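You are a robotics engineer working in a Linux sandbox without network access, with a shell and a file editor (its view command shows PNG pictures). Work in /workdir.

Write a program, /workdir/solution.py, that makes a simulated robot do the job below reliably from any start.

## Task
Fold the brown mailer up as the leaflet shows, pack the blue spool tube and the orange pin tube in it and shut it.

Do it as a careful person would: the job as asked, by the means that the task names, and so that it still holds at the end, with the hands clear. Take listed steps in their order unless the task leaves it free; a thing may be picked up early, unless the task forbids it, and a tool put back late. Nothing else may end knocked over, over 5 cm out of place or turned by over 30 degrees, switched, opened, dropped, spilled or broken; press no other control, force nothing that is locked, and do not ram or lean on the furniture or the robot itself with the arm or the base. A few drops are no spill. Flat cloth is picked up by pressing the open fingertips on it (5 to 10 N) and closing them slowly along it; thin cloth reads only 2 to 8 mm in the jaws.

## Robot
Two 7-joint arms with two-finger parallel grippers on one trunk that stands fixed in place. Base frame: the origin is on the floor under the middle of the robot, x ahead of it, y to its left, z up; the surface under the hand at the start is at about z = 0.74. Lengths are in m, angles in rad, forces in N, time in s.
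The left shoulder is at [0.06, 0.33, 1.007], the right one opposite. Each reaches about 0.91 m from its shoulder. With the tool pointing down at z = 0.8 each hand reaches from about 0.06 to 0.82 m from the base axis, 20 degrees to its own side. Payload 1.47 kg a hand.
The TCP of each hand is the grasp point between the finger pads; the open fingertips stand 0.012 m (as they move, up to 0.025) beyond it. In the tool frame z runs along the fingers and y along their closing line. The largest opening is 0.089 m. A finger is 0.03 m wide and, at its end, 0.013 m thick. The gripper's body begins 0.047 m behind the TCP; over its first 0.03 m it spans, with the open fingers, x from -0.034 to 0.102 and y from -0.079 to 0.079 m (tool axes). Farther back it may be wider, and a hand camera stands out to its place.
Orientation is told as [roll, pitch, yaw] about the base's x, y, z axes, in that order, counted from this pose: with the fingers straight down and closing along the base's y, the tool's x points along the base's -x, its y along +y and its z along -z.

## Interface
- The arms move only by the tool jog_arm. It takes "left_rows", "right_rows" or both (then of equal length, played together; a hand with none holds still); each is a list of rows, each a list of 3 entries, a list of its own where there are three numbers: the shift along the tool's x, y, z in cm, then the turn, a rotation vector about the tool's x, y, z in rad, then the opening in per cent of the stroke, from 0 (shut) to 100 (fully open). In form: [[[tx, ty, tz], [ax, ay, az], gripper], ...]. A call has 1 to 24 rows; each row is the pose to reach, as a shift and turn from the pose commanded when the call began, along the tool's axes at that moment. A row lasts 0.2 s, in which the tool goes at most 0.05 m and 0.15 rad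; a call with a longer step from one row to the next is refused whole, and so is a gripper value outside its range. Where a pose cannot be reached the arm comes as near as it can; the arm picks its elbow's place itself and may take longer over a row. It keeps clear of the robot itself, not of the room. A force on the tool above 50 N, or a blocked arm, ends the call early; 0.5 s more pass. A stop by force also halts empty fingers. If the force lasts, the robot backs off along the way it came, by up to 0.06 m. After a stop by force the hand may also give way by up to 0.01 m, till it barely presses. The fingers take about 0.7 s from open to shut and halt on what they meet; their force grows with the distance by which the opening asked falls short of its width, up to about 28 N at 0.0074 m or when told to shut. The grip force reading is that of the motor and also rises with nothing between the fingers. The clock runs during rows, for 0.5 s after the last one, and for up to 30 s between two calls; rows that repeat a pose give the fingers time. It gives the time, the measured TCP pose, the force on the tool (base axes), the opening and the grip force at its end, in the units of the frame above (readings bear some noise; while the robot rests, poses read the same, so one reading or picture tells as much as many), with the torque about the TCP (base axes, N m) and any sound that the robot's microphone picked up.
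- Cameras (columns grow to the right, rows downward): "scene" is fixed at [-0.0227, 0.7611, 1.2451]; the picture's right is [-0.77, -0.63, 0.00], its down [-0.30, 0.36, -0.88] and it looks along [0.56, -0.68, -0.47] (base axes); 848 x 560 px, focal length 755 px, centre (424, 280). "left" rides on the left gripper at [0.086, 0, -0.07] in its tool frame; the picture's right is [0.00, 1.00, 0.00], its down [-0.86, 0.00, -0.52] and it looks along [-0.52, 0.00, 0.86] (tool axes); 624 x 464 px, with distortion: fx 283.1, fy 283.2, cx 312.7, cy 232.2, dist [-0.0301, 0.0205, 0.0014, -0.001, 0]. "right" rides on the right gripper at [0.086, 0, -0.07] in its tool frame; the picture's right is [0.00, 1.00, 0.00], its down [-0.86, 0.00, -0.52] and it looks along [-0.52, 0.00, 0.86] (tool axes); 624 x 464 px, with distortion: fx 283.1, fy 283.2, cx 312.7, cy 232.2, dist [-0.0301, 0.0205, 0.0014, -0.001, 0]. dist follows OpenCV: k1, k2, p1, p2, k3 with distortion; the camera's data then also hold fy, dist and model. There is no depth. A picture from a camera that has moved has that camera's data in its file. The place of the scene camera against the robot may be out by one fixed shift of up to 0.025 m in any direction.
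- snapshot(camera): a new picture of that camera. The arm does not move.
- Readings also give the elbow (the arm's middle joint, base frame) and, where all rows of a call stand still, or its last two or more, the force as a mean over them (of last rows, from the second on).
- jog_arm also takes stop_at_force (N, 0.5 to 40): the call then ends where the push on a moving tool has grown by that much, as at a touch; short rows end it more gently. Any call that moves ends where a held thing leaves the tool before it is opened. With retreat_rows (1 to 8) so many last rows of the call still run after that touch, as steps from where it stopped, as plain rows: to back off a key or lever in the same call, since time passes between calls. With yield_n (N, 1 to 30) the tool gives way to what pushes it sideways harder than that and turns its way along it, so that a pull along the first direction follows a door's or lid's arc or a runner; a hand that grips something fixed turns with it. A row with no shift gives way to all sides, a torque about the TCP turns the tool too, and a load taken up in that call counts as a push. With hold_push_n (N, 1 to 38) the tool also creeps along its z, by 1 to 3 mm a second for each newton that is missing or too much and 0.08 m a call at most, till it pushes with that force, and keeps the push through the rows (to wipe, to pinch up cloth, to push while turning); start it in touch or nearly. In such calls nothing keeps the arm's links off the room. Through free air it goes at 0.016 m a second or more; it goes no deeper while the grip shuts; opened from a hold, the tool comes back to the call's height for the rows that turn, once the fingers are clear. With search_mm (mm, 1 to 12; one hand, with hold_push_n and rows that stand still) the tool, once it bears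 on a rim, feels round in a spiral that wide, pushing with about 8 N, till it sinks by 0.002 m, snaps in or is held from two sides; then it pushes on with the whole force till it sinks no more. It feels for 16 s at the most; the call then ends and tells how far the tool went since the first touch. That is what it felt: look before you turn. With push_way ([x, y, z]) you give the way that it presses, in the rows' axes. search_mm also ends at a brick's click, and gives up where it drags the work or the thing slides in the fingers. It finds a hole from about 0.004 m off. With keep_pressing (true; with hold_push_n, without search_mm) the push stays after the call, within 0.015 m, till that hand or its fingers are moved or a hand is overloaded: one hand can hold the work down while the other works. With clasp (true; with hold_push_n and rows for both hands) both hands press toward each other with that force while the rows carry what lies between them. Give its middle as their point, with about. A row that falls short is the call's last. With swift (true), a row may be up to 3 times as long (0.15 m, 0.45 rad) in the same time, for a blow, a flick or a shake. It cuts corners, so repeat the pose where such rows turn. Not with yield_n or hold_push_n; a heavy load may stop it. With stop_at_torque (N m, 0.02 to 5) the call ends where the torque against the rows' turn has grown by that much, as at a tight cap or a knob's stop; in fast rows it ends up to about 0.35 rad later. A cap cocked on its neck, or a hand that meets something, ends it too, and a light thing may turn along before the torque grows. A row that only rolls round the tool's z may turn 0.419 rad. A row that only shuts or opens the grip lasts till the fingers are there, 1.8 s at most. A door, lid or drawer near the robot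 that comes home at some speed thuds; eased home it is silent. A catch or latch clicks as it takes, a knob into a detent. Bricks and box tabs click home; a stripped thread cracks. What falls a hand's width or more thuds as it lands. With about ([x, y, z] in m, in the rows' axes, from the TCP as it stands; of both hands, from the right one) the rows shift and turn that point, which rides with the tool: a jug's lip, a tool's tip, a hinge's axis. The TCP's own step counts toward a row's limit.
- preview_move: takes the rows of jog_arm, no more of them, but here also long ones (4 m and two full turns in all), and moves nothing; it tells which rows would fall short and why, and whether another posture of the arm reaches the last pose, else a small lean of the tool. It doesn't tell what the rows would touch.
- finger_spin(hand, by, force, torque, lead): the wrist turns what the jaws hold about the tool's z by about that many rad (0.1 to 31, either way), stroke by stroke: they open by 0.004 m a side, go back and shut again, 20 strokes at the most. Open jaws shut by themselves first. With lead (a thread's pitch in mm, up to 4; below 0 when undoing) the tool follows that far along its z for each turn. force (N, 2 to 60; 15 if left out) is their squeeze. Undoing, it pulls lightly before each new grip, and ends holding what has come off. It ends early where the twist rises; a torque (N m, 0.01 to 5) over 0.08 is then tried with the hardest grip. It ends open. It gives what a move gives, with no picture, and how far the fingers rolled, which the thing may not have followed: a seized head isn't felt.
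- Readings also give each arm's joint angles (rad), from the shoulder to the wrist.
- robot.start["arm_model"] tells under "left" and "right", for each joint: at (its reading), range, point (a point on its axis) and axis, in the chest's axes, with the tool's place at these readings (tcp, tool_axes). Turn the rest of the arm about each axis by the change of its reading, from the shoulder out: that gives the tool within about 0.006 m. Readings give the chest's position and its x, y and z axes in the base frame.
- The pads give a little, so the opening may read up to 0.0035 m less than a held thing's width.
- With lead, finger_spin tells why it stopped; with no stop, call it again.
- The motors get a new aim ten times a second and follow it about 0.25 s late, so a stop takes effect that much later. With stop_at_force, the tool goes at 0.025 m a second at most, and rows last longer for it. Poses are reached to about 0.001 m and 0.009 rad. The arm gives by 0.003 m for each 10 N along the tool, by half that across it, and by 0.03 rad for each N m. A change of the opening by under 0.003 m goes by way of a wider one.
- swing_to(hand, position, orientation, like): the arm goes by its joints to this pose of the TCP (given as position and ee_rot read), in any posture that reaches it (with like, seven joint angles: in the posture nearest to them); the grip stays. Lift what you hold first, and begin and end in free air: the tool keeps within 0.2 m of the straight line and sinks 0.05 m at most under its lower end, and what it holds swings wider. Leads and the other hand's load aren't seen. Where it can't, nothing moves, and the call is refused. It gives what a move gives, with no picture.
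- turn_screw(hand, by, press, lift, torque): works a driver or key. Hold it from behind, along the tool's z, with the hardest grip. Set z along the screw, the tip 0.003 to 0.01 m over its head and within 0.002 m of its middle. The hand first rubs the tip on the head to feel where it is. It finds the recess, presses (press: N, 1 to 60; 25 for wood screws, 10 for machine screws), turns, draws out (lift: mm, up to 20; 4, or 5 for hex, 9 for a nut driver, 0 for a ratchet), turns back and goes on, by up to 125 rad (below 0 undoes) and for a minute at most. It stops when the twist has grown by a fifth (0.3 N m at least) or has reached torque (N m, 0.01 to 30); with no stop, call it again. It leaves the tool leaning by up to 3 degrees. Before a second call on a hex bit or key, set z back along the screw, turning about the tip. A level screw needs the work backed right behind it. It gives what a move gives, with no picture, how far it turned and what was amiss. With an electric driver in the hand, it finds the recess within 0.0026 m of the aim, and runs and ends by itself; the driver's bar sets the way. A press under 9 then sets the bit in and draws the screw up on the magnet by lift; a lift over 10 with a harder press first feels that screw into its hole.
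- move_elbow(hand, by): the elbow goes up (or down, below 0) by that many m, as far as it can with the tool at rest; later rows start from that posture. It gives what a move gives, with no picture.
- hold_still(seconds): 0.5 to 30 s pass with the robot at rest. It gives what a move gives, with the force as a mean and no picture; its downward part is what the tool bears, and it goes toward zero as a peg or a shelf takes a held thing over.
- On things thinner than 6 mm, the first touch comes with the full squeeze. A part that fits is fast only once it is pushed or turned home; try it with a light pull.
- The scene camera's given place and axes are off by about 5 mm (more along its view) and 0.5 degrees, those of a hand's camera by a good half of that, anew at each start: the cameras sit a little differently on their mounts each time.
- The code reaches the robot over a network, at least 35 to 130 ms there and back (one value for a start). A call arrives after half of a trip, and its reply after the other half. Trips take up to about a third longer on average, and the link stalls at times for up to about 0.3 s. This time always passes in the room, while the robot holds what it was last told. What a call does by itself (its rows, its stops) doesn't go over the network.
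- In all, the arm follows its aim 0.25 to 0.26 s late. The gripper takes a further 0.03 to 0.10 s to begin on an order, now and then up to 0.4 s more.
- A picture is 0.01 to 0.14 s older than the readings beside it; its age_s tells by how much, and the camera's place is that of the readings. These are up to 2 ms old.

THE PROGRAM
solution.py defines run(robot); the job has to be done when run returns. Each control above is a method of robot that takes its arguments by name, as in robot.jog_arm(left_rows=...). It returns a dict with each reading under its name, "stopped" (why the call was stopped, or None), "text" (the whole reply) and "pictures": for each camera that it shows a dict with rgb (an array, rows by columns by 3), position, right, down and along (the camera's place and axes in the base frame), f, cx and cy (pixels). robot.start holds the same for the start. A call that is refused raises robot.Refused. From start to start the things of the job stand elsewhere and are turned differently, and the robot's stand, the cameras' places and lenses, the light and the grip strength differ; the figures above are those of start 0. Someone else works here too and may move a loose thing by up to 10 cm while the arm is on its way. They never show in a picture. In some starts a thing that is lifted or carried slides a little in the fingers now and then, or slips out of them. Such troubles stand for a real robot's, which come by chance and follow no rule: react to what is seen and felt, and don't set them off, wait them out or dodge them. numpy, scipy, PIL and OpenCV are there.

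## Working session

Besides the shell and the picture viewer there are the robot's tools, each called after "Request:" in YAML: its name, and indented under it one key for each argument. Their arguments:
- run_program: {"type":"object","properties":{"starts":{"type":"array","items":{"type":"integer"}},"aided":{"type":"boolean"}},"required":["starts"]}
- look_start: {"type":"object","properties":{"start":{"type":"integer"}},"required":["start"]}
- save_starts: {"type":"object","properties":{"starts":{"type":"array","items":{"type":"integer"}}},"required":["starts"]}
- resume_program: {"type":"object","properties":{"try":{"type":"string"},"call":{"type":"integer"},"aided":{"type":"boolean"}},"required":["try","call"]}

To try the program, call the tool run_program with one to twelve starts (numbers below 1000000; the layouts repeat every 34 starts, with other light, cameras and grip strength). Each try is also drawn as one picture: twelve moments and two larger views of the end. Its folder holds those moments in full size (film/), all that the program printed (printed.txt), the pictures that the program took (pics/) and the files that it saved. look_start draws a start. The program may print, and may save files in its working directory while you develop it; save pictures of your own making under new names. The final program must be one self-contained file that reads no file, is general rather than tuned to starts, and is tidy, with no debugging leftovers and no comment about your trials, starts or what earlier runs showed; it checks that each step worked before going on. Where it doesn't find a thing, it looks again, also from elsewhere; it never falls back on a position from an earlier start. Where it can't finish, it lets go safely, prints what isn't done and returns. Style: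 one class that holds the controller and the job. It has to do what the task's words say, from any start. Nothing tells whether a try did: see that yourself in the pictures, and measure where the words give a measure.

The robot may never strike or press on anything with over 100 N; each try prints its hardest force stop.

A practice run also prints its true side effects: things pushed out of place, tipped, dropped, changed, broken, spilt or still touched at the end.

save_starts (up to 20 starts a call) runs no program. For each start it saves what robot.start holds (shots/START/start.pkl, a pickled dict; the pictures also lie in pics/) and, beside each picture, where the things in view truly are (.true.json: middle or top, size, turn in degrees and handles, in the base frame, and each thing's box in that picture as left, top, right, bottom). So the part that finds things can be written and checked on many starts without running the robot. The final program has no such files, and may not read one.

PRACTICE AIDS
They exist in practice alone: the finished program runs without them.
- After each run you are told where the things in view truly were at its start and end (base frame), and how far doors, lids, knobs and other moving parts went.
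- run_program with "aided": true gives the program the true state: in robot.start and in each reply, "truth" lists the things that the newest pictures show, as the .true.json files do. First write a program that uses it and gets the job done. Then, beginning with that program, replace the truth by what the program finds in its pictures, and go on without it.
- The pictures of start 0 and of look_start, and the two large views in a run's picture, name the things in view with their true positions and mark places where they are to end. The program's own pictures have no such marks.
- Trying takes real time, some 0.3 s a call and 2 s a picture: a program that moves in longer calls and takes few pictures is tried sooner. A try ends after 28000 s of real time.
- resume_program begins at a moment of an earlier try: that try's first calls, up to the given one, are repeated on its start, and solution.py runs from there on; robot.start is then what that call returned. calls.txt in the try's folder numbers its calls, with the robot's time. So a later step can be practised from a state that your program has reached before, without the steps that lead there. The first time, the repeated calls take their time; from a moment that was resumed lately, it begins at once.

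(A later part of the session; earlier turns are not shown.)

```bash
cd /workdir; ls; cat x3.py; wc -l src/*.py solution.py
```

```text
__pycache__
a.pkl
avg.npy
b.pkl
build.py
calls.py
core0.py
core1.py
dev.py
dry.py
dry2.py
e1.py
e2.py
e3.py
e4.py
e5.py
e6.py
e7.py
e8.py
e9.py
ed.py
f.sed
flatfit.pkl
geo.py
j.py
kin.py
lg.sh
mk.py
mk2.py
mont.py
opt.py
pics
rect.py
rp.py
runs
shots
sl.sh
solution.py
src
src_044
src_049
start0
steps.py
steps_v1.py
t1.py
t10.py
t11.py
t12.py
t13.py
t14.py
t15.py
t16.py
t17.py
t18.py
t19.py
t2.py
t20.py
t3.py
t4.py
t5.py
t6.py
t7.py
t8.py
t9.py
tr.py
view
vt.py
x1.py
x2.py
x3.py
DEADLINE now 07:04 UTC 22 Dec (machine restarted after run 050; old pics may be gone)
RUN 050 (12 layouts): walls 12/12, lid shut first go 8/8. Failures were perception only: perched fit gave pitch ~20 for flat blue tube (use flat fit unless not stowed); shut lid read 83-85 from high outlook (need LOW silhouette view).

# fault injection: drop each tube once on its way over the wall; go on to the lid whatever happens
def _carry(s, tube, way, speed):
    if speed == 40 and tube.name not in s.__dict__.setdefault("dropped", set()):
        s.dropped.add(tube.name); rng = np.random.default_rng(int(abs(s.robot.start["left_position"][0]) * 1e5) + tube.length)
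        x = rng.uniform(-105, -25) if tube is BLUE else rng.uniform(-100, -30); u = 1 + x / (165 if tube is BLUE else 185)
        p = way[0] + u * (way[1] - way[0]); log(f"  INJECT {tube.name[:4]} x={x:.0f}")
        s.jog({tube.hand: [way[0], p]}, hold=1); s.jog({tube.hand: [opened(p, min(OPEN, p[6] + 22))]}, hold=4)
        raise Setback("injected")
    return MailerJob.carry(s, tube, way, speed)
def _pack(s, tube):
    try: MailerJob.pack(s, tube)
    except Unfinished as e: log("  PACK FAILED", e); builtins.print("PACK FAILED", e)
Dev.carry = _carry; Dev.pack = _pack
   236 src/a_head.py
    85 src/b_model.py
   186 src/c2_ctl.py
   201 src/c_pics.py
   144 src/d_vis.py
   362 src/e_lay.py
   436 src/f_fold.py
  1778 solution.py
  3428 total
```

Request:
run_program:
  starts: [25,27,28,30,31,32,33,47,52,57,35,41]
  aided: true

```text
start 25: the program ran to its end; ended at 970 s after 560 calls; force stops 0; side effects: none; picture: runs/051_start25/film.png
truly, at the start (base frame, m): brown mailer middle [0.514, -0.014, 0.741], turned -81.0 degrees; blue spool tube middle [0.513, 0.349, 0.753], turned -176.0 degrees; brown mailer inside top [0.518, -0.013, 0.743], turned -81.0 degrees; orange pin tube middle [0.488, -0.274, 0.753], turned 28.0 degrees; brown mailer left inner wall middle [0.485, 0.166, 0.741], turned to -0.0 degrees (shut 90.0, open 0.0); brown mailer left wall top middle [0.49, 0.135, 0.741], turned to -0.0 degrees (shut 90.0, open 0.0); brown mailer left back ear middle [0.576, 0.105, 0.741], turned to 0.0 degrees (shut 90.0, open 0.0); brown mailer left outer wall middle [0.495, 0.102, 0.741], turned to -0.0 degrees (shut 90.0, open 0.0); brown mailer left lid wing middle [0.657, 0.109, 0.741], turned to 0.0 degrees (shut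 90.0, open 0.0); brown mailer right front ear middle [0.453, -0.133, 0.741], turned to -0.0 degrees (shut 90.0, open 0.0); brown mailer right wall top middle [0.539, -0.163, 0.741], turned to -0.0 degrees (shut 90.0, open 0.0); brown mailer right outer wall middle [0.534, -0.131, 0.741], turned to -0.0 degrees (shut 90.0, open 0.0); brown mailer right inner wall middle [0.544, -0.195, 0.741], turned to -0.0 degrees (shut 90.0, open 0.0); brown mailer front wall middle [0.435, -0.027, 0.741], turned to 0.0 degrees (shut 90.0, open 0.0); brown mailer left front ear middle [0.419, 0.079, 0.741], turned to -0.0 degrees (shut 90.0, open 0.0); brown mailer back wall middle [0.595, -0.001, 0.741], turned to -0.0 degrees (shut 90.0, open 0.0)
truly, at the end (base frame, m): brown mailer middle [0.491, 0.021, 0.741], turned -90.0 degrees; brown mailer right wall top middle [0.491, -0.064, 0.8], turned to 92.2 degrees (shut 90.0, open 0.0); brown mailer left wall top middle [0.491, 0.106, 0.8], turned to 91.9 degrees (shut 90.0, open 0.0); brown mailer right lid wing middle [0.493, -0.055, 0.777], turned to 91.7 degrees (shut 90.0, open 0.0); brown mailer right outer wall middle [0.491, -0.068, 0.771], turned to 89.5 degrees (shut 90.0, open 0.0); brown mailer left outer wall middle [0.491, 0.109, 0.771], turned to 89.5 degrees (shut 90.0, open 0.0); brown mailer right inner wall middle [0.491, -0.06, 0.771], turned to 87.1 degrees (shut 90.0, open 0.0); brown mailer left inner wall middle [0.491, 0.102, 0.772], turned to 87.4 degrees (shut 90.0, open 0.0); brown mailer lid middle [0.491, 0.021, 0.798], turned to 91.4 degrees (shut 90.0, open 0.0); brown mailer back wall middle [0.542, 0.021, 0.771], turned to 91.3 degrees (shut 90.0, open 0.0); brown mailer front wall middle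 [0.439, 0.021, 0.771], turned to 89.1 degrees (shut 90.0, open 0.0)
truly, parts that move: brown mailer left inner wall turns from 90 (shut) to 0 (open) degrees: -0 at the start, -0 to 109.7 on the way, 87.4 at the end; brown mailer left wall top turns from 90 (shut) to 0 (open) degrees: -0 at the start, -0 to 98.2 on the way, 91.9 at the end; brown mailer left back ear turns from 90 (shut) to 0 (open) degrees: 0 at the start, -35.3 to 148.3 on the way, 89.5 at the end; brown mailer left outer wall turns from 90 (shut) to 0 (open) degrees: -0 at the start, -0 to 90.4 on the way, 89.5 at the end; brown mailer left lid wing turns from 90 (shut) to 0 (open) degrees: 0 at the start, 0 to 157.9 on the way, 92.1 at the end; brown mailer right front ear turns from 90 (shut) to 0 (open) degrees: -0 at the start, -6 to 158 on the way, 89.5 at the end; brown mailer right wall top turns from 90 (shut) to 0 (open) degrees: -0 at the start, -0.3 to 99 on the way, 92.2 at the end; brown mailer right outer wall turns from 90 (shut) to 0 (open) degrees: -0 at the start, -0 to 90.4 on the way, 89.5 at the end
The mailer is folded, packed and shut.

start 27: the program ran to its end; ended at 854 s after 468 calls; force stops 0; side effects: none; picture: runs/051_start27/film.png
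truly, at the start (base frame, m): brown mailer middle [0.463, -0.039, 0.741], turned -99.0 degrees; blue spool tube middle [0.458, 0.308, 0.753], turned -50.0 degrees; brown mailer inside top [0.467, -0.04, 0.743], turned -99.0 degrees; orange pin tube middle [0.499, -0.283, 0.753], turned 155.0 degrees; brown mailer left inner wall middle [0.491, 0.142, 0.741], turned to -0.0 degrees (shut 90.0, open 0.0); brown mailer left wall top middle [0.486, 0.11, 0.741], turned to -0.0 degrees (shut 90.0, open 0.0); brown mailer left front ear middle [0.401, 0.079, 0.741], turned to -0.0 degrees (shut 90.0, open 0.0); brown mailer left outer wall middle [0.481, 0.078, 0.741], turned to -0.0 degrees (shut 90.0, open 0.0); brown mailer right lid wing middle [0.606, -0.161, 0.741], turned to 0.0 degrees (shut 90.0, open 0.0); brown mailer right back ear middle [0.525, -0.157, 0.741], turned to 0.0 degrees (shut 90.0, open 0.0); brown mailer right inner wall middle [0.434, -0.22, 0.741], turned to -0.0 degrees (shut 90.0, open 0.0); brown mailer left back ear middle [0.558, 0.055, 0.741], turned to 0.0 degrees (shut 90.0, open 0.0); brown mailer right wall top middle [0.439, -0.188, 0.741], turned to -0.0 degrees (shut 90.0, open 0.0); brown mailer front wall middle [0.383, -0.027, 0.741], turned to 0.0 degrees (shut 90.0, open 0.0); brown mailer right outer wall middle [0.444, -0.156, 0.741], turned to -0.0 degrees (shut 90.0, open 0.0); brown mailer back wall middle [0.543, -0.052, 0.741], turned to -0.0 degrees (shut 90.0, open 0.0)
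truly, at the end (base frame, m): brown mailer middle [0.49, 0.021, 0.741], turned -89.0 degrees; brown mailer right wall top middle [0.491, -0.064, 0.8], turned to 91.8 degrees (shut 90.0, open 0.0); brown mailer left wall top middle [0.489, 0.106, 0.8], turned to 90.3 degrees (shut 90.0, open 0.0); brown mailer right lid wing middle [0.492, -0.056, 0.777], turned to 90.6 degrees (shut 90.0, open 0.0); brown mailer right outer wall middle [0.491, -0.068, 0.771], turned to 89.5 degrees (shut 90.0, open 0.0); brown mailer left outer wall middle [0.489, 0.109, 0.771], turned to 89.5 degrees (shut 90.0, open 0.0); brown mailer right inner wall middle [0.491, -0.06, 0.772], turned to 87.5 degrees (shut 90.0, open 0.0); brown mailer left inner wall middle [0.489, 0.102, 0.772], turned to 89.0 degrees (shut 90.0, open 0.0); brown mailer lid middle [0.49, 0.021, 0.798], turned to 91.4 degrees (shut 90.0, open 0.0); brown mailer back wall middle [0.541, 0.022, 0.771], turned to 91.3 degrees (shut 90.0, open 0.0); brown mailer front wall middle [0.438, 0.02, 0.771], turned to 89.1 degrees (shut 90.0, open 0.0); brown mailer tuck flap middle [0.441, 0.02, 0.77], turned to 88.2 degrees (shut 90.0, open 0.0)
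truly, parts that move: brown mailer left inner wall turns from 90 (shut) to 0 (open) degrees: -0 at the start, -0 to 109.8 on the way, 89 at the end; brown mailer left wall top turns from 90 (shut) to 0 (open) degrees: -0 at the start, -0 to 98.2 on the way, 90.3 at the end; brown mailer left front ear turns from 90 (shut) to 0 (open) degrees: -0 at the start, -4.8 to 159.7 on the way, 89.4 at the end; brown mailer left outer wall turns from 90 (shut) to 0 (open) degrees: -0 at the start, -0.1 to 90.4 on the way, 89.5 at the end; brown mailer right lid wing turns from 90 (shut) to 0 (open) degrees: 0 at the start, 0 to 156.1 on the way, 90.6 at the end; brown mailer right back ear turns from 90 (shut) to 0 (open) degrees: 0 at the start, -35 to 159.2 on the way, 89.6 at the end; brown mailer right inner wall turns from 90 (shut) to 0 (open) degrees: -0 at the start, -0 to 109.8 on the way, 87.5 at the end; brown mailer left back ear turns from 90 (shut) to 0 (open) degrees: 0 at the start, -35 to 148.4 on the way, 89.5 at the end
The mailer is folded, packed and shut.

start 28: the program ran to its end; ended at 1174 s after 647 calls; force stops 0; side effects: none; picture: runs/051_start28/film.png
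truly, at the start (base frame, m): brown mailer middle [0.528, -0.059, 0.741], turned -67.0 degrees; blue spool tube middle [0.518, 0.22, 0.753], turned 68.0 degrees; brown mailer inside top [0.532, -0.057, 0.743], turned -67.0 degrees; orange pin tube middle [0.419, -0.251, 0.753], turned -115.0 degrees; brown mailer left inner wall middle [0.456, 0.109, 0.741], turned to -0.0 degrees (shut 90.0, open 0.0); brown mailer left wall top middle [0.468, 0.08, 0.741], turned to -0.0 degrees (shut 90.0, open 0.0); brown mailer left outer wall middle [0.481, 0.05, 0.741], turned to -0.0 degrees (shut 90.0, open 0.0); brown mailer left back ear middle [0.559, 0.071, 0.741], turned to 0.0 degrees (shut 90.0, open 0.0); brown mailer left front ear middle [0.412, 0.008, 0.741], turned to -0.0 degrees (shut 90.0, open 0.0); brown mailer left lid wing middle [0.637, 0.095, 0.741], turned to 0.0 degrees (shut 90.0, open 0.0); brown mailer right front ear middle [0.498, -0.189, 0.741], turned to -0.0 degrees (shut 90.0, open 0.0); brown mailer front wall middle [0.454, -0.091, 0.741], turned to 0.0 degrees (shut 90.0, open 0.0); brown mailer right outer wall middle [0.575, -0.167, 0.741], turned to -0.0 degrees (shut 90.0, open 0.0); brown mailer back wall middle [0.603, -0.027, 0.741], turned to -0.0 degrees (shut 90.0, open 0.0); brown mailer right wall top middle [0.588, -0.197, 0.741], turned to -0.0 degrees (shut 90.0, open 0.0); brown mailer right inner wall middle [0.601, -0.227, 0.741], turned to -0.0 degrees (shut 90.0, open 0.0)
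truly, at the end (base frame, m): brown mailer middle [0.451, 0.033, 0.741], turned -63.0 degrees; orange pin tube middle [0.42, 0.019, 0.756], turned -63.0 degrees; brown mailer left wall top middle [0.412, 0.109, 0.8], turned to 91.5 degrees (shut 90.0, open 0.0); brown mailer right wall top middle [0.489, -0.043, 0.8], turned to 92.3 degrees (shut 90.0, open 0.0); brown mailer left lid wing middle [0.412, 0.1, 0.801], turned to 90.7 degrees (shut 90.0, open 0.0); brown mailer right lid wing middle [0.481, -0.037, 0.801], turned to 93.0 degrees (shut 90.0, open 0.0); brown mailer lid middle [0.455, 0.035, 0.82], turned to 65.1 degrees (shut 90.0, open 0.0); brown mailer left outer wall middle [0.411, 0.112, 0.771], turned to 89.5 degrees (shut 90.0, open 0.0); brown mailer right outer wall middle [0.491, -0.046, 0.771], turned to 89.6 degrees (shut 90.0, open 0.0); brown mailer right front ear middle [0.461, -0.057, 0.772], turned to 89.4 degrees (shut 90.0, open 0.0); brown mailer tuck flap middle [0.409, 0.012, 0.815], turned to 100.2 degrees (shut 90.0, open 0.0); brown mailer back wall middle [0.496, 0.056, 0.771], turned to 91.3 degrees (shut 90.0, open 0.0); brown mailer front wall middle [0.402, 0.008, 0.77], turned to 84.3 degrees (shut 90.0, open 0.0)
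truly, parts that move: brown mailer left inner wall turns from 90 (shut) to 0 (open) degrees: -0 at the start, -0 to 109 on the way, 87.6 at the end; brown mailer left wall top turns from 90 (shut) to 0 (open) degrees: -0 at the start, -0 to 98.6 on the way, 91.5 at the end; brown mailer left outer wall turns from 90 (shut) to 0 (open) degrees: -0 at the start, -0.1 to 90.4 on the way, 89.5 at the end; brown mailer left back ear turns from 90 (shut) to 0 (open) degrees: 0 at the start, -37.7 to 149.1 on the way, 89.5 at the end; brown mailer left front ear turns from 90 (shut) to 0 (open) degrees: -0 at the start, -5.8 to 158 on the way, 89.4 at the end; brown mailer left lid wing turns from 90 (shut) to 0 (open) degrees: 0 at the start, 0 to 155.3 on the way, 90.7 at the end; brown mailer right front ear turns from 90 (shut) to 0 (open) degrees: -0 at the start, -5.8 to 158.6 on the way, 89.4 at the end; brown mailer front wall turns from 90 (shut) to 0 (open) degrees: 0 at the start, 0 to 137.6 on the way, 84.3 at the end
PACK FAILED the blue spool tube does not lie in the box
Stopped: the lid does not stay shut. Not done: shut the lid.

start 30: the program ran to its end; ended at 1113 s after 618 calls; force stops 0; side effects: none; picture: runs/051_start30/film.png
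truly, at the start (base frame, m): brown mailer middle [0.532, -0.004, 0.741], turned -140.0 degrees; blue spool tube middle [0.527, 0.352, 0.753], turned -156.0 degrees; brown mailer inside top [0.535, -0.007, 0.743], turned -140.0 degrees; orange pin tube middle [0.691, -0.275, 0.753], turned -79.0 degrees; brown mailer front wall middle [0.48, 0.058, 0.741], turned to 0.0 degrees (shut 90.0, open 0.0); brown mailer left front ear middle [0.563, 0.126, 0.741], turned to -0.0 degrees (shut 90.0, open 0.0); brown mailer right front ear middle [0.399, -0.012, 0.741], turned to -0.0 degrees (shut 90.0, open 0.0); brown mailer left outer wall middle [0.623, 0.072, 0.741], turned to -0.0 degrees (shut 90.0, open 0.0); brown mailer left wall top middle [0.648, 0.093, 0.741], turned to -0.0 degrees (shut 90.0, open 0.0); brown mailer left inner wall middle [0.672, 0.114, 0.741], turned to -0.0 degrees (shut 90.0, open 0.0); brown mailer right outer wall middle [0.442, -0.08, 0.741], turned to -0.0 degrees (shut 90.0, open 0.0); brown mailer right wall top middle [0.417, -0.101, 0.741], turned to -0.0 degrees (shut 90.0, open 0.0); brown mailer back wall middle [0.585, -0.066, 0.741], turned to -0.0 degrees (shut 90.0, open 0.0); brown mailer left back ear middle [0.666, 0.004, 0.741], turned to 0.0 degrees (shut 90.0, open 0.0); brown mailer right inner wall middle [0.393, -0.122, 0.741], turned to -0.0 degrees (shut 90.0, open 0.0); brown mailer right back ear middle [0.502, -0.134, 0.741], turned to 0.0 degrees (shut 90.0, open 0.0)
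truly, at the end (base frame, m): brown mailer middle [0.488, 0.015, 0.741], turned -85.0 degrees; brown mailer right wall top middle [0.496, -0.07, 0.8], turned to 92.5 degrees (shut 90.0, open 0.0); brown mailer left wall top middle [0.481, 0.1, 0.8], turned to 91.6 degrees (shut 90.0, open 0.0); brown mailer right lid wing middle [0.496, -0.061, 0.777], turned to 91.9 degrees (shut 90.0, open 0.0); brown mailer right outer wall middle [0.496, -0.073, 0.771], turned to 89.5 degrees (shut 90.0, open 0.0); brown mailer left outer wall middle [0.481, 0.103, 0.771], turned to 89.5 degrees (shut 90.0, open 0.0); brown mailer right inner wall middle [0.495, -0.066, 0.771], turned to 86.8 degrees (shut 90.0, open 0.0); brown mailer left inner wall middle [0.481, 0.096, 0.772], turned to 87.7 degrees (shut 90.0, open 0.0); brown mailer lid middle [0.488, 0.015, 0.798], turned to 91.4 degrees (shut 90.0, open 0.0); brown mailer back wall middle [0.539, 0.019, 0.771], turned to 91.3 degrees (shut 90.0, open 0.0); brown mailer front wall middle [0.436, 0.01, 0.771], turned to 89.1 degrees (shut 90.0, open 0.0)
truly, parts that move: brown mailer front wall turns from 90 (shut) to 0 (open) degrees: 0 at the start, 0 to 136.6 on the way, 89.1 at the end; brown mailer left front ear turns from 90 (shut) to 0 (open) degrees: -0 at the start, -4 to 159.2 on the way, 89.4 at the end; brown mailer right front ear turns from 90 (shut) to 0 (open) degrees: -0 at the start, -4 to 160 on the way, 89.5 at the end; brown mailer left outer wall turns from 90 (shut) to 0 (open) degrees: -0 at the start, -0.1 to 90.4 on the way, 89.5 at the end; brown mailer left wall top turns from 90 (shut) to 0 (open) degrees: -0 at the start, -0.2 to 98.2 on the way, 91.6 at the end; brown mailer left inner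 wall turns from 90 (shut) to 0 (open) degrees: -0 at the start, -0 to 109 on the way, 87.7 at the end; brown mailer right outer wall turns from 90 (shut) to 0 (open) degrees: -0 at the start, -0 to 90.4 on the way, 89.5 at the end; brown mailer right wall top turns from 90 (shut) to 0 (open) degrees: -0 at the start, -0.3 to 99 on the way, 92.5 at the end
PACK FAILED the blue spool tube does not lie in the box
The mailer is folded, packed and shut.

start 31: the program ran to its end; ended at 1117 s after 608 calls; force stops 0; side effects: none; picture: runs/051_start31/film.png
truly, at the start (base frame, m): brown mailer middle [0.619, -0.083, 0.741], turned -109.0 degrees; blue spool tube middle [0.697, 0.319, 0.753], turned -22.0 degrees; brown mailer inside top [0.623, -0.084, 0.743], turned -109.0 degrees; orange pin tube middle [0.635, -0.432, 0.753], turned 119.0 degrees; brown mailer right front ear middle [0.509, -0.158, 0.741], turned to -0.0 degrees (shut 90.0, open 0.0); brown mailer left front ear middle [0.579, 0.045, 0.741], turned to -0.0 degrees (shut 90.0, open 0.0); brown mailer right inner wall middle [0.559, -0.256, 0.741], turned to -0.0 degrees (shut 90.0, open 0.0); brown mailer right wall top middle [0.57, -0.225, 0.741], turned to -0.0 degrees (shut 90.0, open 0.0); brown mailer right outer wall middle [0.58, -0.194, 0.741], turned to -0.0 degrees (shut 90.0, open 0.0); brown mailer front wall middle [0.543, -0.056, 0.741], turned to 0.0 degrees (shut 90.0, open 0.0); brown mailer left outer wall middle [0.657, 0.029, 0.741], turned to -0.0 degrees (shut 90.0, open 0.0); brown mailer left wall top middle [0.668, 0.06, 0.741], turned to -0.0 degrees (shut 90.0, open 0.0); brown mailer left inner wall middle [0.679, 0.09, 0.741], turned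 to -0.0 degrees (shut 90.0, open 0.0); brown mailer right back ear middle [0.659, -0.21, 0.741], turned to 0.0 degrees (shut 90.0, open 0.0); brown mailer back wall middle [0.696, -0.109, 0.741], turned to -0.0 degrees (shut 90.0, open 0.0); brown mailer left back ear middle [0.729, -0.007, 0.741], turned to 0.0 degrees (shut 90.0, open 0.0)
truly, at the end (base frame, m): brown mailer middle [0.543, 0.023, 0.741], turned -86.0 degrees; blue spool tube middle [0.573, 0.026, 0.756], turned -78.0 degrees; brown mailer inside top [0.547, 0.023, 0.743], turned -86.0 degrees; orange pin tube middle [0.516, 0.015, 0.756], turned 83.0 degrees; brown mailer right wall top middle [0.549, -0.062, 0.8], turned to 90.8 degrees (shut 90.0, open 0.0); brown mailer left wall top middle [0.538, 0.108, 0.8], turned to 91.7 degrees (shut 90.0, open 0.0); brown mailer right lid wing middle [0.545, -0.053, 0.79], turned to 92.2 degrees (shut 90.0, open 0.0); brown mailer left lid wing middle [0.535, 0.099, 0.79], turned to 91.9 degrees (shut 90.0, open 0.0); brown mailer right outer wall middle [0.549, -0.065, 0.771], turned to 89.5 degrees (shut 90.0, open 0.0); brown mailer left outer wall middle [0.538, 0.111, 0.771], turned to 89.5 degrees (shut 90.0, open 0.0); brown mailer right inner wall middle [0.549, -0.058, 0.772], turned to 88.5 degrees (shut 90.0, open 0.0); brown mailer lid middle [0.545, 0.023, 0.811], turned to 76.2 degrees (shut 90.0, open 0.0); brown mailer tuck flap middle [0.496, 0.02, 0.796], turned to 100.5 degrees (shut 90.0, open 0.0); brown mailer back wall middle [0.594, 0.026, 0.771], turned to 91.3 degrees (shut 90.0, open 0.0); brown mailer front wall middle [0.492, 0.019, 0.771], turned to 89.2 degrees (shut 90.0, open 0.0)
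truly, parts that move: brown mailer right front ear turns from 90 (shut) to 0 (open) degrees: -0 at the start, -3.4 to 159.2 on the way, 89.7 at the end; brown mailer left front ear turns from 90 (shut) to 0 (open) degrees: -0 at the start, -3.4 to 156.7 on the way, 89.4 at the end; brown mailer right inner wall turns from 90 (shut) to 0 (open) degrees: -0 at the start, -0 to 108.8 on the way, 88.5 at the end; brown mailer right wall top turns from 90 (shut) to 0 (open) degrees: -0 at the start, -0.4 to 99.1 on the way, 90.8 at the end; brown mailer right outer wall turns from 90 (shut) to 0 (open) degrees: -0 at the start, -0.1 to 90.4 on the way, 89.5 at the end; brown mailer front wall turns from 90 (shut) to 0 (open) degrees: 0 at the start, 0 to 136.3 on the way, 89.2 at the end; brown mailer left outer wall turns from 90 (shut) to 0 (open) degrees: -0 at the start, -0.1 to 90.4 on the way, 89.5 at the end; brown mailer left wall top turns from 90 (shut) to 0 (open) degrees: -0 at the start, -0.2 to 99.4 on the way, 91.7 at the end
Stopped: the lid does not stay shut. Not done: shut the lid.

start 32: the program ran to its end; ended at 845 s after 534 calls; force stops 0; side effects: none; picture: runs/051_start32/film.png
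truly, at the start (base frame, m): brown mailer middle [0.605, 0.007, 0.741], turned -35.0 degrees; blue spool tube middle [0.444, 0.287, 0.753], turned -159.0 degrees; brown mailer inside top [0.608, 0.011, 0.743], turned -35.0 degrees; orange pin tube middle [0.618, -0.157, 0.753], turned -39.0 degrees; brown mailer left inner wall middle [0.455, 0.112, 0.741], turned to 0.0 degrees (shut 90.0, open 0.0); brown mailer left wall top middle [0.481, 0.093, 0.741], turned to 0.0 degrees (shut 90.0, open 0.0); brown mailer left back ear middle [0.562, 0.134, 0.741], turned to 0.0 degrees (shut 90.0, open 0.0); brown mailer left outer wall middle [0.508, 0.075, 0.741], turned to -0.0 degrees (shut 90.0, open 0.0); brown mailer left lid wing middle [0.616, 0.195, 0.741], turned to 0.0 degrees (shut 90.0, open 0.0); brown mailer left front ear middle [0.472, 0.003, 0.742], turned to 0.0 degrees (shut 90.0, open 0.0); brown mailer front wall middle [0.559, -0.059, 0.741], turned to 0.0 degrees (shut 90.0, open 0.0); brown mailer right front ear middle [0.648, -0.119, 0.742], turned to -0.0 degrees (shut 90.0, open 0.0); brown mailer back wall middle [0.652, 0.074, 0.741], turned to -0.0 degrees (shut 90.0, open 0.0); brown mailer lid middle [0.697, 0.139, 0.741], turned to -0.0 degrees (shut 90.0, open 0.0)
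truly, at the end (base frame, m): brown mailer middle [0.489, 0.106, 0.741], turned -90.0 degrees; blue spool tube middle [0.512, 0.104, 0.756], turned 75.0 degrees; brown mailer inside top [0.493, 0.106, 0.743], turned -90.0 degrees; orange pin tube middle [0.462, 0.106, 0.756], turned 88.0 degrees; brown mailer tuck flap middle [0.54, 0.107, 0.926], turned to -0.3 degrees (shut 90.0, open 0.0); brown mailer lid middle [0.541, 0.107, 0.85], turned to 3.0 degrees (shut 90.0, open 0.0); brown mailer left wall top middle [0.489, 0.192, 0.8], turned to 93.3 degrees (shut 90.0, open 0.0); brown mailer left lid wing middle [0.541, 0.205, 0.85], turned to 0.6 degrees (shut 90.0, open 0.0); brown mailer front wall middle [0.437, 0.106, 0.771], turned to 89.8 degrees (shut 90.0, open 0.0); brown mailer left front ear middle [0.46, 0.191, 0.77], turned to 89.4 degrees (shut 90.0, open 0.0); brown mailer left inner wall middle [0.489, 0.188, 0.771], turned to 86.0 degrees (shut 90.0, open 0.0); brown mailer left outer wall middle [0.489, 0.195, 0.771], turned to 89.5 degrees (shut 90.0, open 0.0); brown mailer left back ear middle [0.519, 0.192, 0.77], turned to 89.4 degrees (shut 90.0, open 0.0); brown mailer right wall top middle [0.489, 0.021, 0.8], turned to 93.6 degrees (shut 90.0, open 0.0); brown mailer back wall middle [0.541, 0.107, 0.771], turned to 88.1 degrees (shut 90.0, open 0.0); brown mailer right lid wing middle [0.542, 0.008, 0.851], turned to -1.1 degrees (shut 90.0, open 0.0)
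truly, parts that move: brown mailer left inner wall turns from 90 (shut) to 0 (open) degrees: 0 at the start, 0 to 108.8 on the way, 86 at the end; brown mailer left wall top turns from 90 (shut) to 0 (open) degrees: 0 at the start, 0 to 97.3 on the way, 93.3 at the end; brown mailer left back ear turns from 90 (shut) to 0 (open) degrees: 0 at the start, -31.5 to 149.8 on the way, 89.4 at the end; brown mailer left outer wall turns from 90 (shut) to 0 (open) degrees: -0 at the start, -0.1 to 90.4 on the way, 89.5 at the end; brown mailer left lid wing turns from 90 (shut) to 0 (open) degrees: 0 at the start, 0 to 3.4 on the way, 0.6 at the end; brown mailer left front ear turns from 90 (shut) to 0 (open) degrees: 0 at the start, -4 to 161 on the way, 89.4 at the end; brown mailer front wall turns from 90 (shut) to 0 (open) degrees: 0 at the start, 0 to 136.6 on the way, 89.8 at the end; brown mailer right front ear turns from 90 (shut) to 0 (open) degrees: -0 at the start, -4 to 158.9 on the way, 89.4 at the end
Stopped: out of reach. Not done: fold the right wing, fold the left wing and the flap, shut the lid.

start 33: the program ran to its end; ended at 880 s after 474 calls; force stops 0; side effects: none; picture: runs/051_start33/film.png
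truly, at the start (base frame, m): brown mailer middle [0.605, 0.014, 0.741], turned -96.0 degrees; blue spool tube middle [0.789, 0.292, 0.753], turned -19.0 degrees; brown mailer inside top [0.609, 0.014, 0.743], turned -96.0 degrees; orange pin tube middle [0.718, -0.217, 0.753], turned 21.0 degrees; brown mailer right front ear middle [0.515, -0.084, 0.741], turned to -0.0 degrees (shut 90.0, open 0.0); brown mailer right inner wall middle [0.587, -0.167, 0.741], turned to -0.0 degrees (shut 90.0, open 0.0); brown mailer right wall top middle [0.59, -0.136, 0.741], turned to -0.0 degrees (shut 90.0, open 0.0); brown mailer right outer wall middle [0.594, -0.103, 0.741], turned to -0.0 degrees (shut 90.0, open 0.0); brown mailer front wall middle [0.525, 0.023, 0.741], turned to 0.0 degrees (shut 90.0, open 0.0); brown mailer right back ear middle [0.674, -0.101, 0.741], turned to 0.0 degrees (shut 90.0, open 0.0); brown mailer back wall middle [0.686, 0.006, 0.741], turned to -0.0 degrees (shut 90.0, open 0.0); brown mailer left front ear middle [0.537, 0.129, 0.741], turned to -0.0 degrees (shut 90.0, open 0.0)
truly, at the end (base frame, m): brown mailer middle [0.541, 0.022, 0.741], turned -88.0 degrees; brown mailer right wall top middle [0.543, -0.063, 0.8], turned to 89.1 degrees (shut 90.0, open 0.0); brown mailer left wall top middle [0.538, 0.107, 0.8], turned to 91.5 degrees (shut 90.0, open 0.0); brown mailer right lid wing middle [0.544, -0.054, 0.777], turned to 92.0 degrees (shut 90.0, open 0.0); brown mailer right outer wall middle [0.543, -0.067, 0.771], turned to 89.5 degrees (shut 90.0, open 0.0); brown mailer left outer wall middle [0.538, 0.11, 0.771], turned to 89.5 degrees (shut 90.0, open 0.0); brown mailer right inner wall middle [0.543,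 -0.059, 0.772], turned to 90.2 degrees (shut 90.0, open 0.0); brown mailer left inner wall middle [0.538, 0.103, 0.772], turned to 87.8 degrees (shut 90.0, open 0.0); brown mailer lid middle [0.541, 0.022, 0.798], turned to 91.4 degrees (shut 90.0, open 0.0); brown mailer front wall middle [0.488, 0.02, 0.771], turned to 88.3 degrees (shut 90.0, open 0.0); brown mailer back wall middle [0.591, 0.024, 0.771], turned to 91.3 degrees (shut 90.0, open 0.0)
truly, parts that move: brown mailer right front ear turns from 90 (shut) to 0 (open) degrees: -0 at the start, -5.5 to 159.3 on the way, 89.7 at the end; brown mailer right inner wall turns from 90 (shut) to 0 (open) degrees: -0 at the start, -0 to 110.6 on the way, 90.2 at the end; brown mailer right wall top turns from 90 (shut) to 0 (open) degrees: -0 at the start, -0.6 to 99.3 on the way, 89.1 at the end; brown mailer right outer wall turns from 90 (shut) to 0 (open) degrees: -0 at the start, -0.1 to 90.4 on the way, 89.5 at the end; brown mailer front wall turns from 90 (shut) to 0 (open) degrees: 0 at the start, -0.1 to 137.2 on the way, 88.3 at the end; brown mailer right back ear turns from 90 (shut) to 0 (open) degrees: 0 at the start, -32.5 to 159.9 on the way, 89.5 at the end; brown mailer back wall turns from 90 (shut) to 0 (open) degrees: -0 at the start, -0 to 149.5 on the way, 91.3 at the end; brown mailer left front ear turns from 90 (shut) to 0 (open) degrees: -0 at the start, -5.5 to 159.1 on the way, 89.4 at the end
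The mailer is folded, packed and shut.

start 47: the program ran to its end; ended at 831 s after 473 calls; force stops 0; side effects: none; picture: runs/051_start47/film.png
truly, at the start (base frame, m): brown mailer middle [0.589, 0.04, 0.741], turned -144.0 degrees; blue spool tube middle [0.534, 0.408, 0.753], turned -89.0 degrees; brown mailer inside top [0.592, 0.037, 0.743], turned -144.0 degrees; orange pin tube middle [0.501, -0.247, 0.753], turned 63.0 degrees; brown mailer right inner wall middle [0.442, -0.067, 0.741], turned to 0.0 degrees (shut 90.0, open 0.0); brown mailer right wall top middle [0.467, -0.048, 0.741], turned to -0.0 degrees (shut 90.0, open 0.0); brown mailer right back ear middle [0.549, -0.087, 0.741], turned to 0.0 degrees (shut 90.0, open 0.0); brown mailer right outer wall middle [0.494, -0.029, 0.741], turned to -0.0 degrees (shut 90.0, open 0.0); brown mailer right lid wing middle [0.604, -0.147, 0.741], turned to 0.0 degrees (shut 90.0, open 0.0); brown mailer right front ear middle [0.456, 0.042, 0.741], turned to -0.0 degrees (shut 90.0, open 0.0); brown mailer front wall middle [0.542, 0.106, 0.741], turned to 0.0 degrees (shut 90.0, open 0.0); brown mailer back wall middle [0.637, -0.025, 0.741], turned to -0.0 degrees (shut 90.0, open 0.0); brown mailer lid middle [0.684, -0.089, 0.741], turned to -0.0 degrees (shut 90.0, open 0.0); brown mailer left front ear middle [0.629, 0.168, 0.741], turned to -0.0 degrees (shut 90.0, open 0.0); brown mailer tuck flap middle [0.728, -0.151, 0.741], turned to -0.0 degrees (shut 90.0, open 0.0); brown mailer left outer wall middle [0.685, 0.11, 0.741], turned to -0.0 degrees (shut 90.0, open 0.0)
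truly, at the end (base frame, m): brown mailer middle [0.498, 0.021, 0.741], turned -90.0 degrees; brown mailer right wall top middle [0.498, -0.064, 0.8], turned to 93.4 degrees (shut 90.0, open 0.0); brown mailer left wall top middle [0.498, 0.107, 0.8], turned to 92.4 degrees (shut 90.0, open 0.0); brown mailer right lid wing middle [0.499, -0.055, 0.777], turned to 90.6 degrees (shut 90.0, open 0.0); brown mailer right outer wall middle [0.498, -0.067, 0.771], turned to 89.5 degrees (shut 90.0, open 0.0); brown mailer left outer wall middle [0.498, 0.11, 0.771], turned to 89.5 degrees (shut 90.0, open 0.0); brown mailer right inner wall middle [0.498, -0.06, 0.771], turned to 85.9 degrees (shut 90.0, open 0.0); brown mailer left inner wall middle [0.498, 0.103, 0.771], turned to 86.9 degrees (shut 90.0, open 0.0); brown mailer lid middle [0.498, 0.021, 0.798], turned to 91.4 degrees (shut 90.0, open 0.0); brown mailer back wall middle [0.549, 0.022, 0.771], turned to 91.3 degrees (shut 90.0, open 0.0); brown mailer front wall middle [0.446, 0.021, 0.771], turned to 89.1 degrees (shut 90.0, open 0.0); brown mailer tuck flap middle [0.449, 0.021, 0.77], turned to 88.2 degrees (shut 90.0, open 0.0)
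truly, parts that move: brown mailer right inner wall turns from 90 (shut) to 0 (open) degrees: 0 at the start, 0 to 108.6 on the way, 85.9 at the end; brown mailer right wall top turns from 90 (shut) to 0 (open) degrees: -0 at the start, -0.4 to 99 on the way, 93.4 at the end; brown mailer right back ear turns from 90 (shut) to 0 (open) degrees: 0 at the start, -35.3 to 158.7 on the way, 89.5 at the end; brown mailer right outer wall turns from 90 (shut) to 0 (open) degrees: -0 at the start, -0 to 90.4 on the way, 89.5 at the end; brown mailer right lid wing turns from 90 (shut) to 0 (open) degrees: 0 at the start, 0 to 156.3 on the way, 90.6 at the end; brown mailer right front ear turns from 90 (shut) to 0 (open) degrees: -0 at the start, -4.1 to 158.6 on the way, 89.5 at the end; brown mailer front wall turns from 90 (shut) to 0 (open) degrees: 0 at the start, -0.1 to 136.7 on the way, 89.1 at the end; brown mailer back wall turns from 90 (shut) to 0 (open) degrees: -0 at the start, -0.1 to 150.1 on the way, 91.3 at the end
The mailer is folded, packed and shut.

start 52: the program ran to its end; ended at 886 s after 506 calls; force stops 0; side effects: none; picture: runs/051_start52/film.png
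truly, at the start (base frame, m): brown mailer middle [0.524, -0.006, 0.741], turned -11.0 degrees; blue spool tube middle [0.476, 0.33, 0.753], turned -106.0 degrees; brown mailer inside top [0.525, -0.002, 0.743], turned -11.0 degrees; orange pin tube middle [0.413, -0.321, 0.753], turned -159.0 degrees; brown mailer left front ear middle [0.404, -0.064, 0.741], turned to -0.0 degrees (shut 90.0, open 0.0); brown mailer front wall middle [0.509, -0.085, 0.741], turned to 0.0 degrees (shut 90.0, open 0.0); brown mailer left outer wall middle [0.408, 0.016, 0.741], turned to -0.0 degrees (shut 90.0, open 0.0); brown mailer left lid wing middle [0.457, 0.17, 0.741], turned to 0.0 degrees (shut 90.0, open 0.0); brown mailer right front ear middle [0.615, -0.104, 0.741], turned to -0.0 degrees (shut 90.0, open 0.0); brown mailer left wall top middle [0.376, 0.022, 0.741], turned to -0.0 degrees (shut 90.0, open 0.0); brown mailer left inner wall middle [0.344, 0.028, 0.741], turned to -0.0 degrees (shut 90.0, open 0.0); brown mailer left back ear middle [0.433, 0.092, 0.741], turned to 0.0 degrees (shut 90.0, open 0.0); brown mailer tuck flap middle [0.568, 0.226, 0.741], turned to -0.0 degrees (shut 90.0, open 0.0); brown mailer lid middle [0.554, 0.152, 0.741], turned to -0.0 degrees (shut 90.0, open 0.0); brown mailer right outer wall middle [0.64, -0.028, 0.741], turned to -0.0 degrees (shut 90.0, open 0.0); brown mailer back wall middle [0.539, 0.074, 0.741], turned to -0.0 degrees (shut 90.0, open 0.0)
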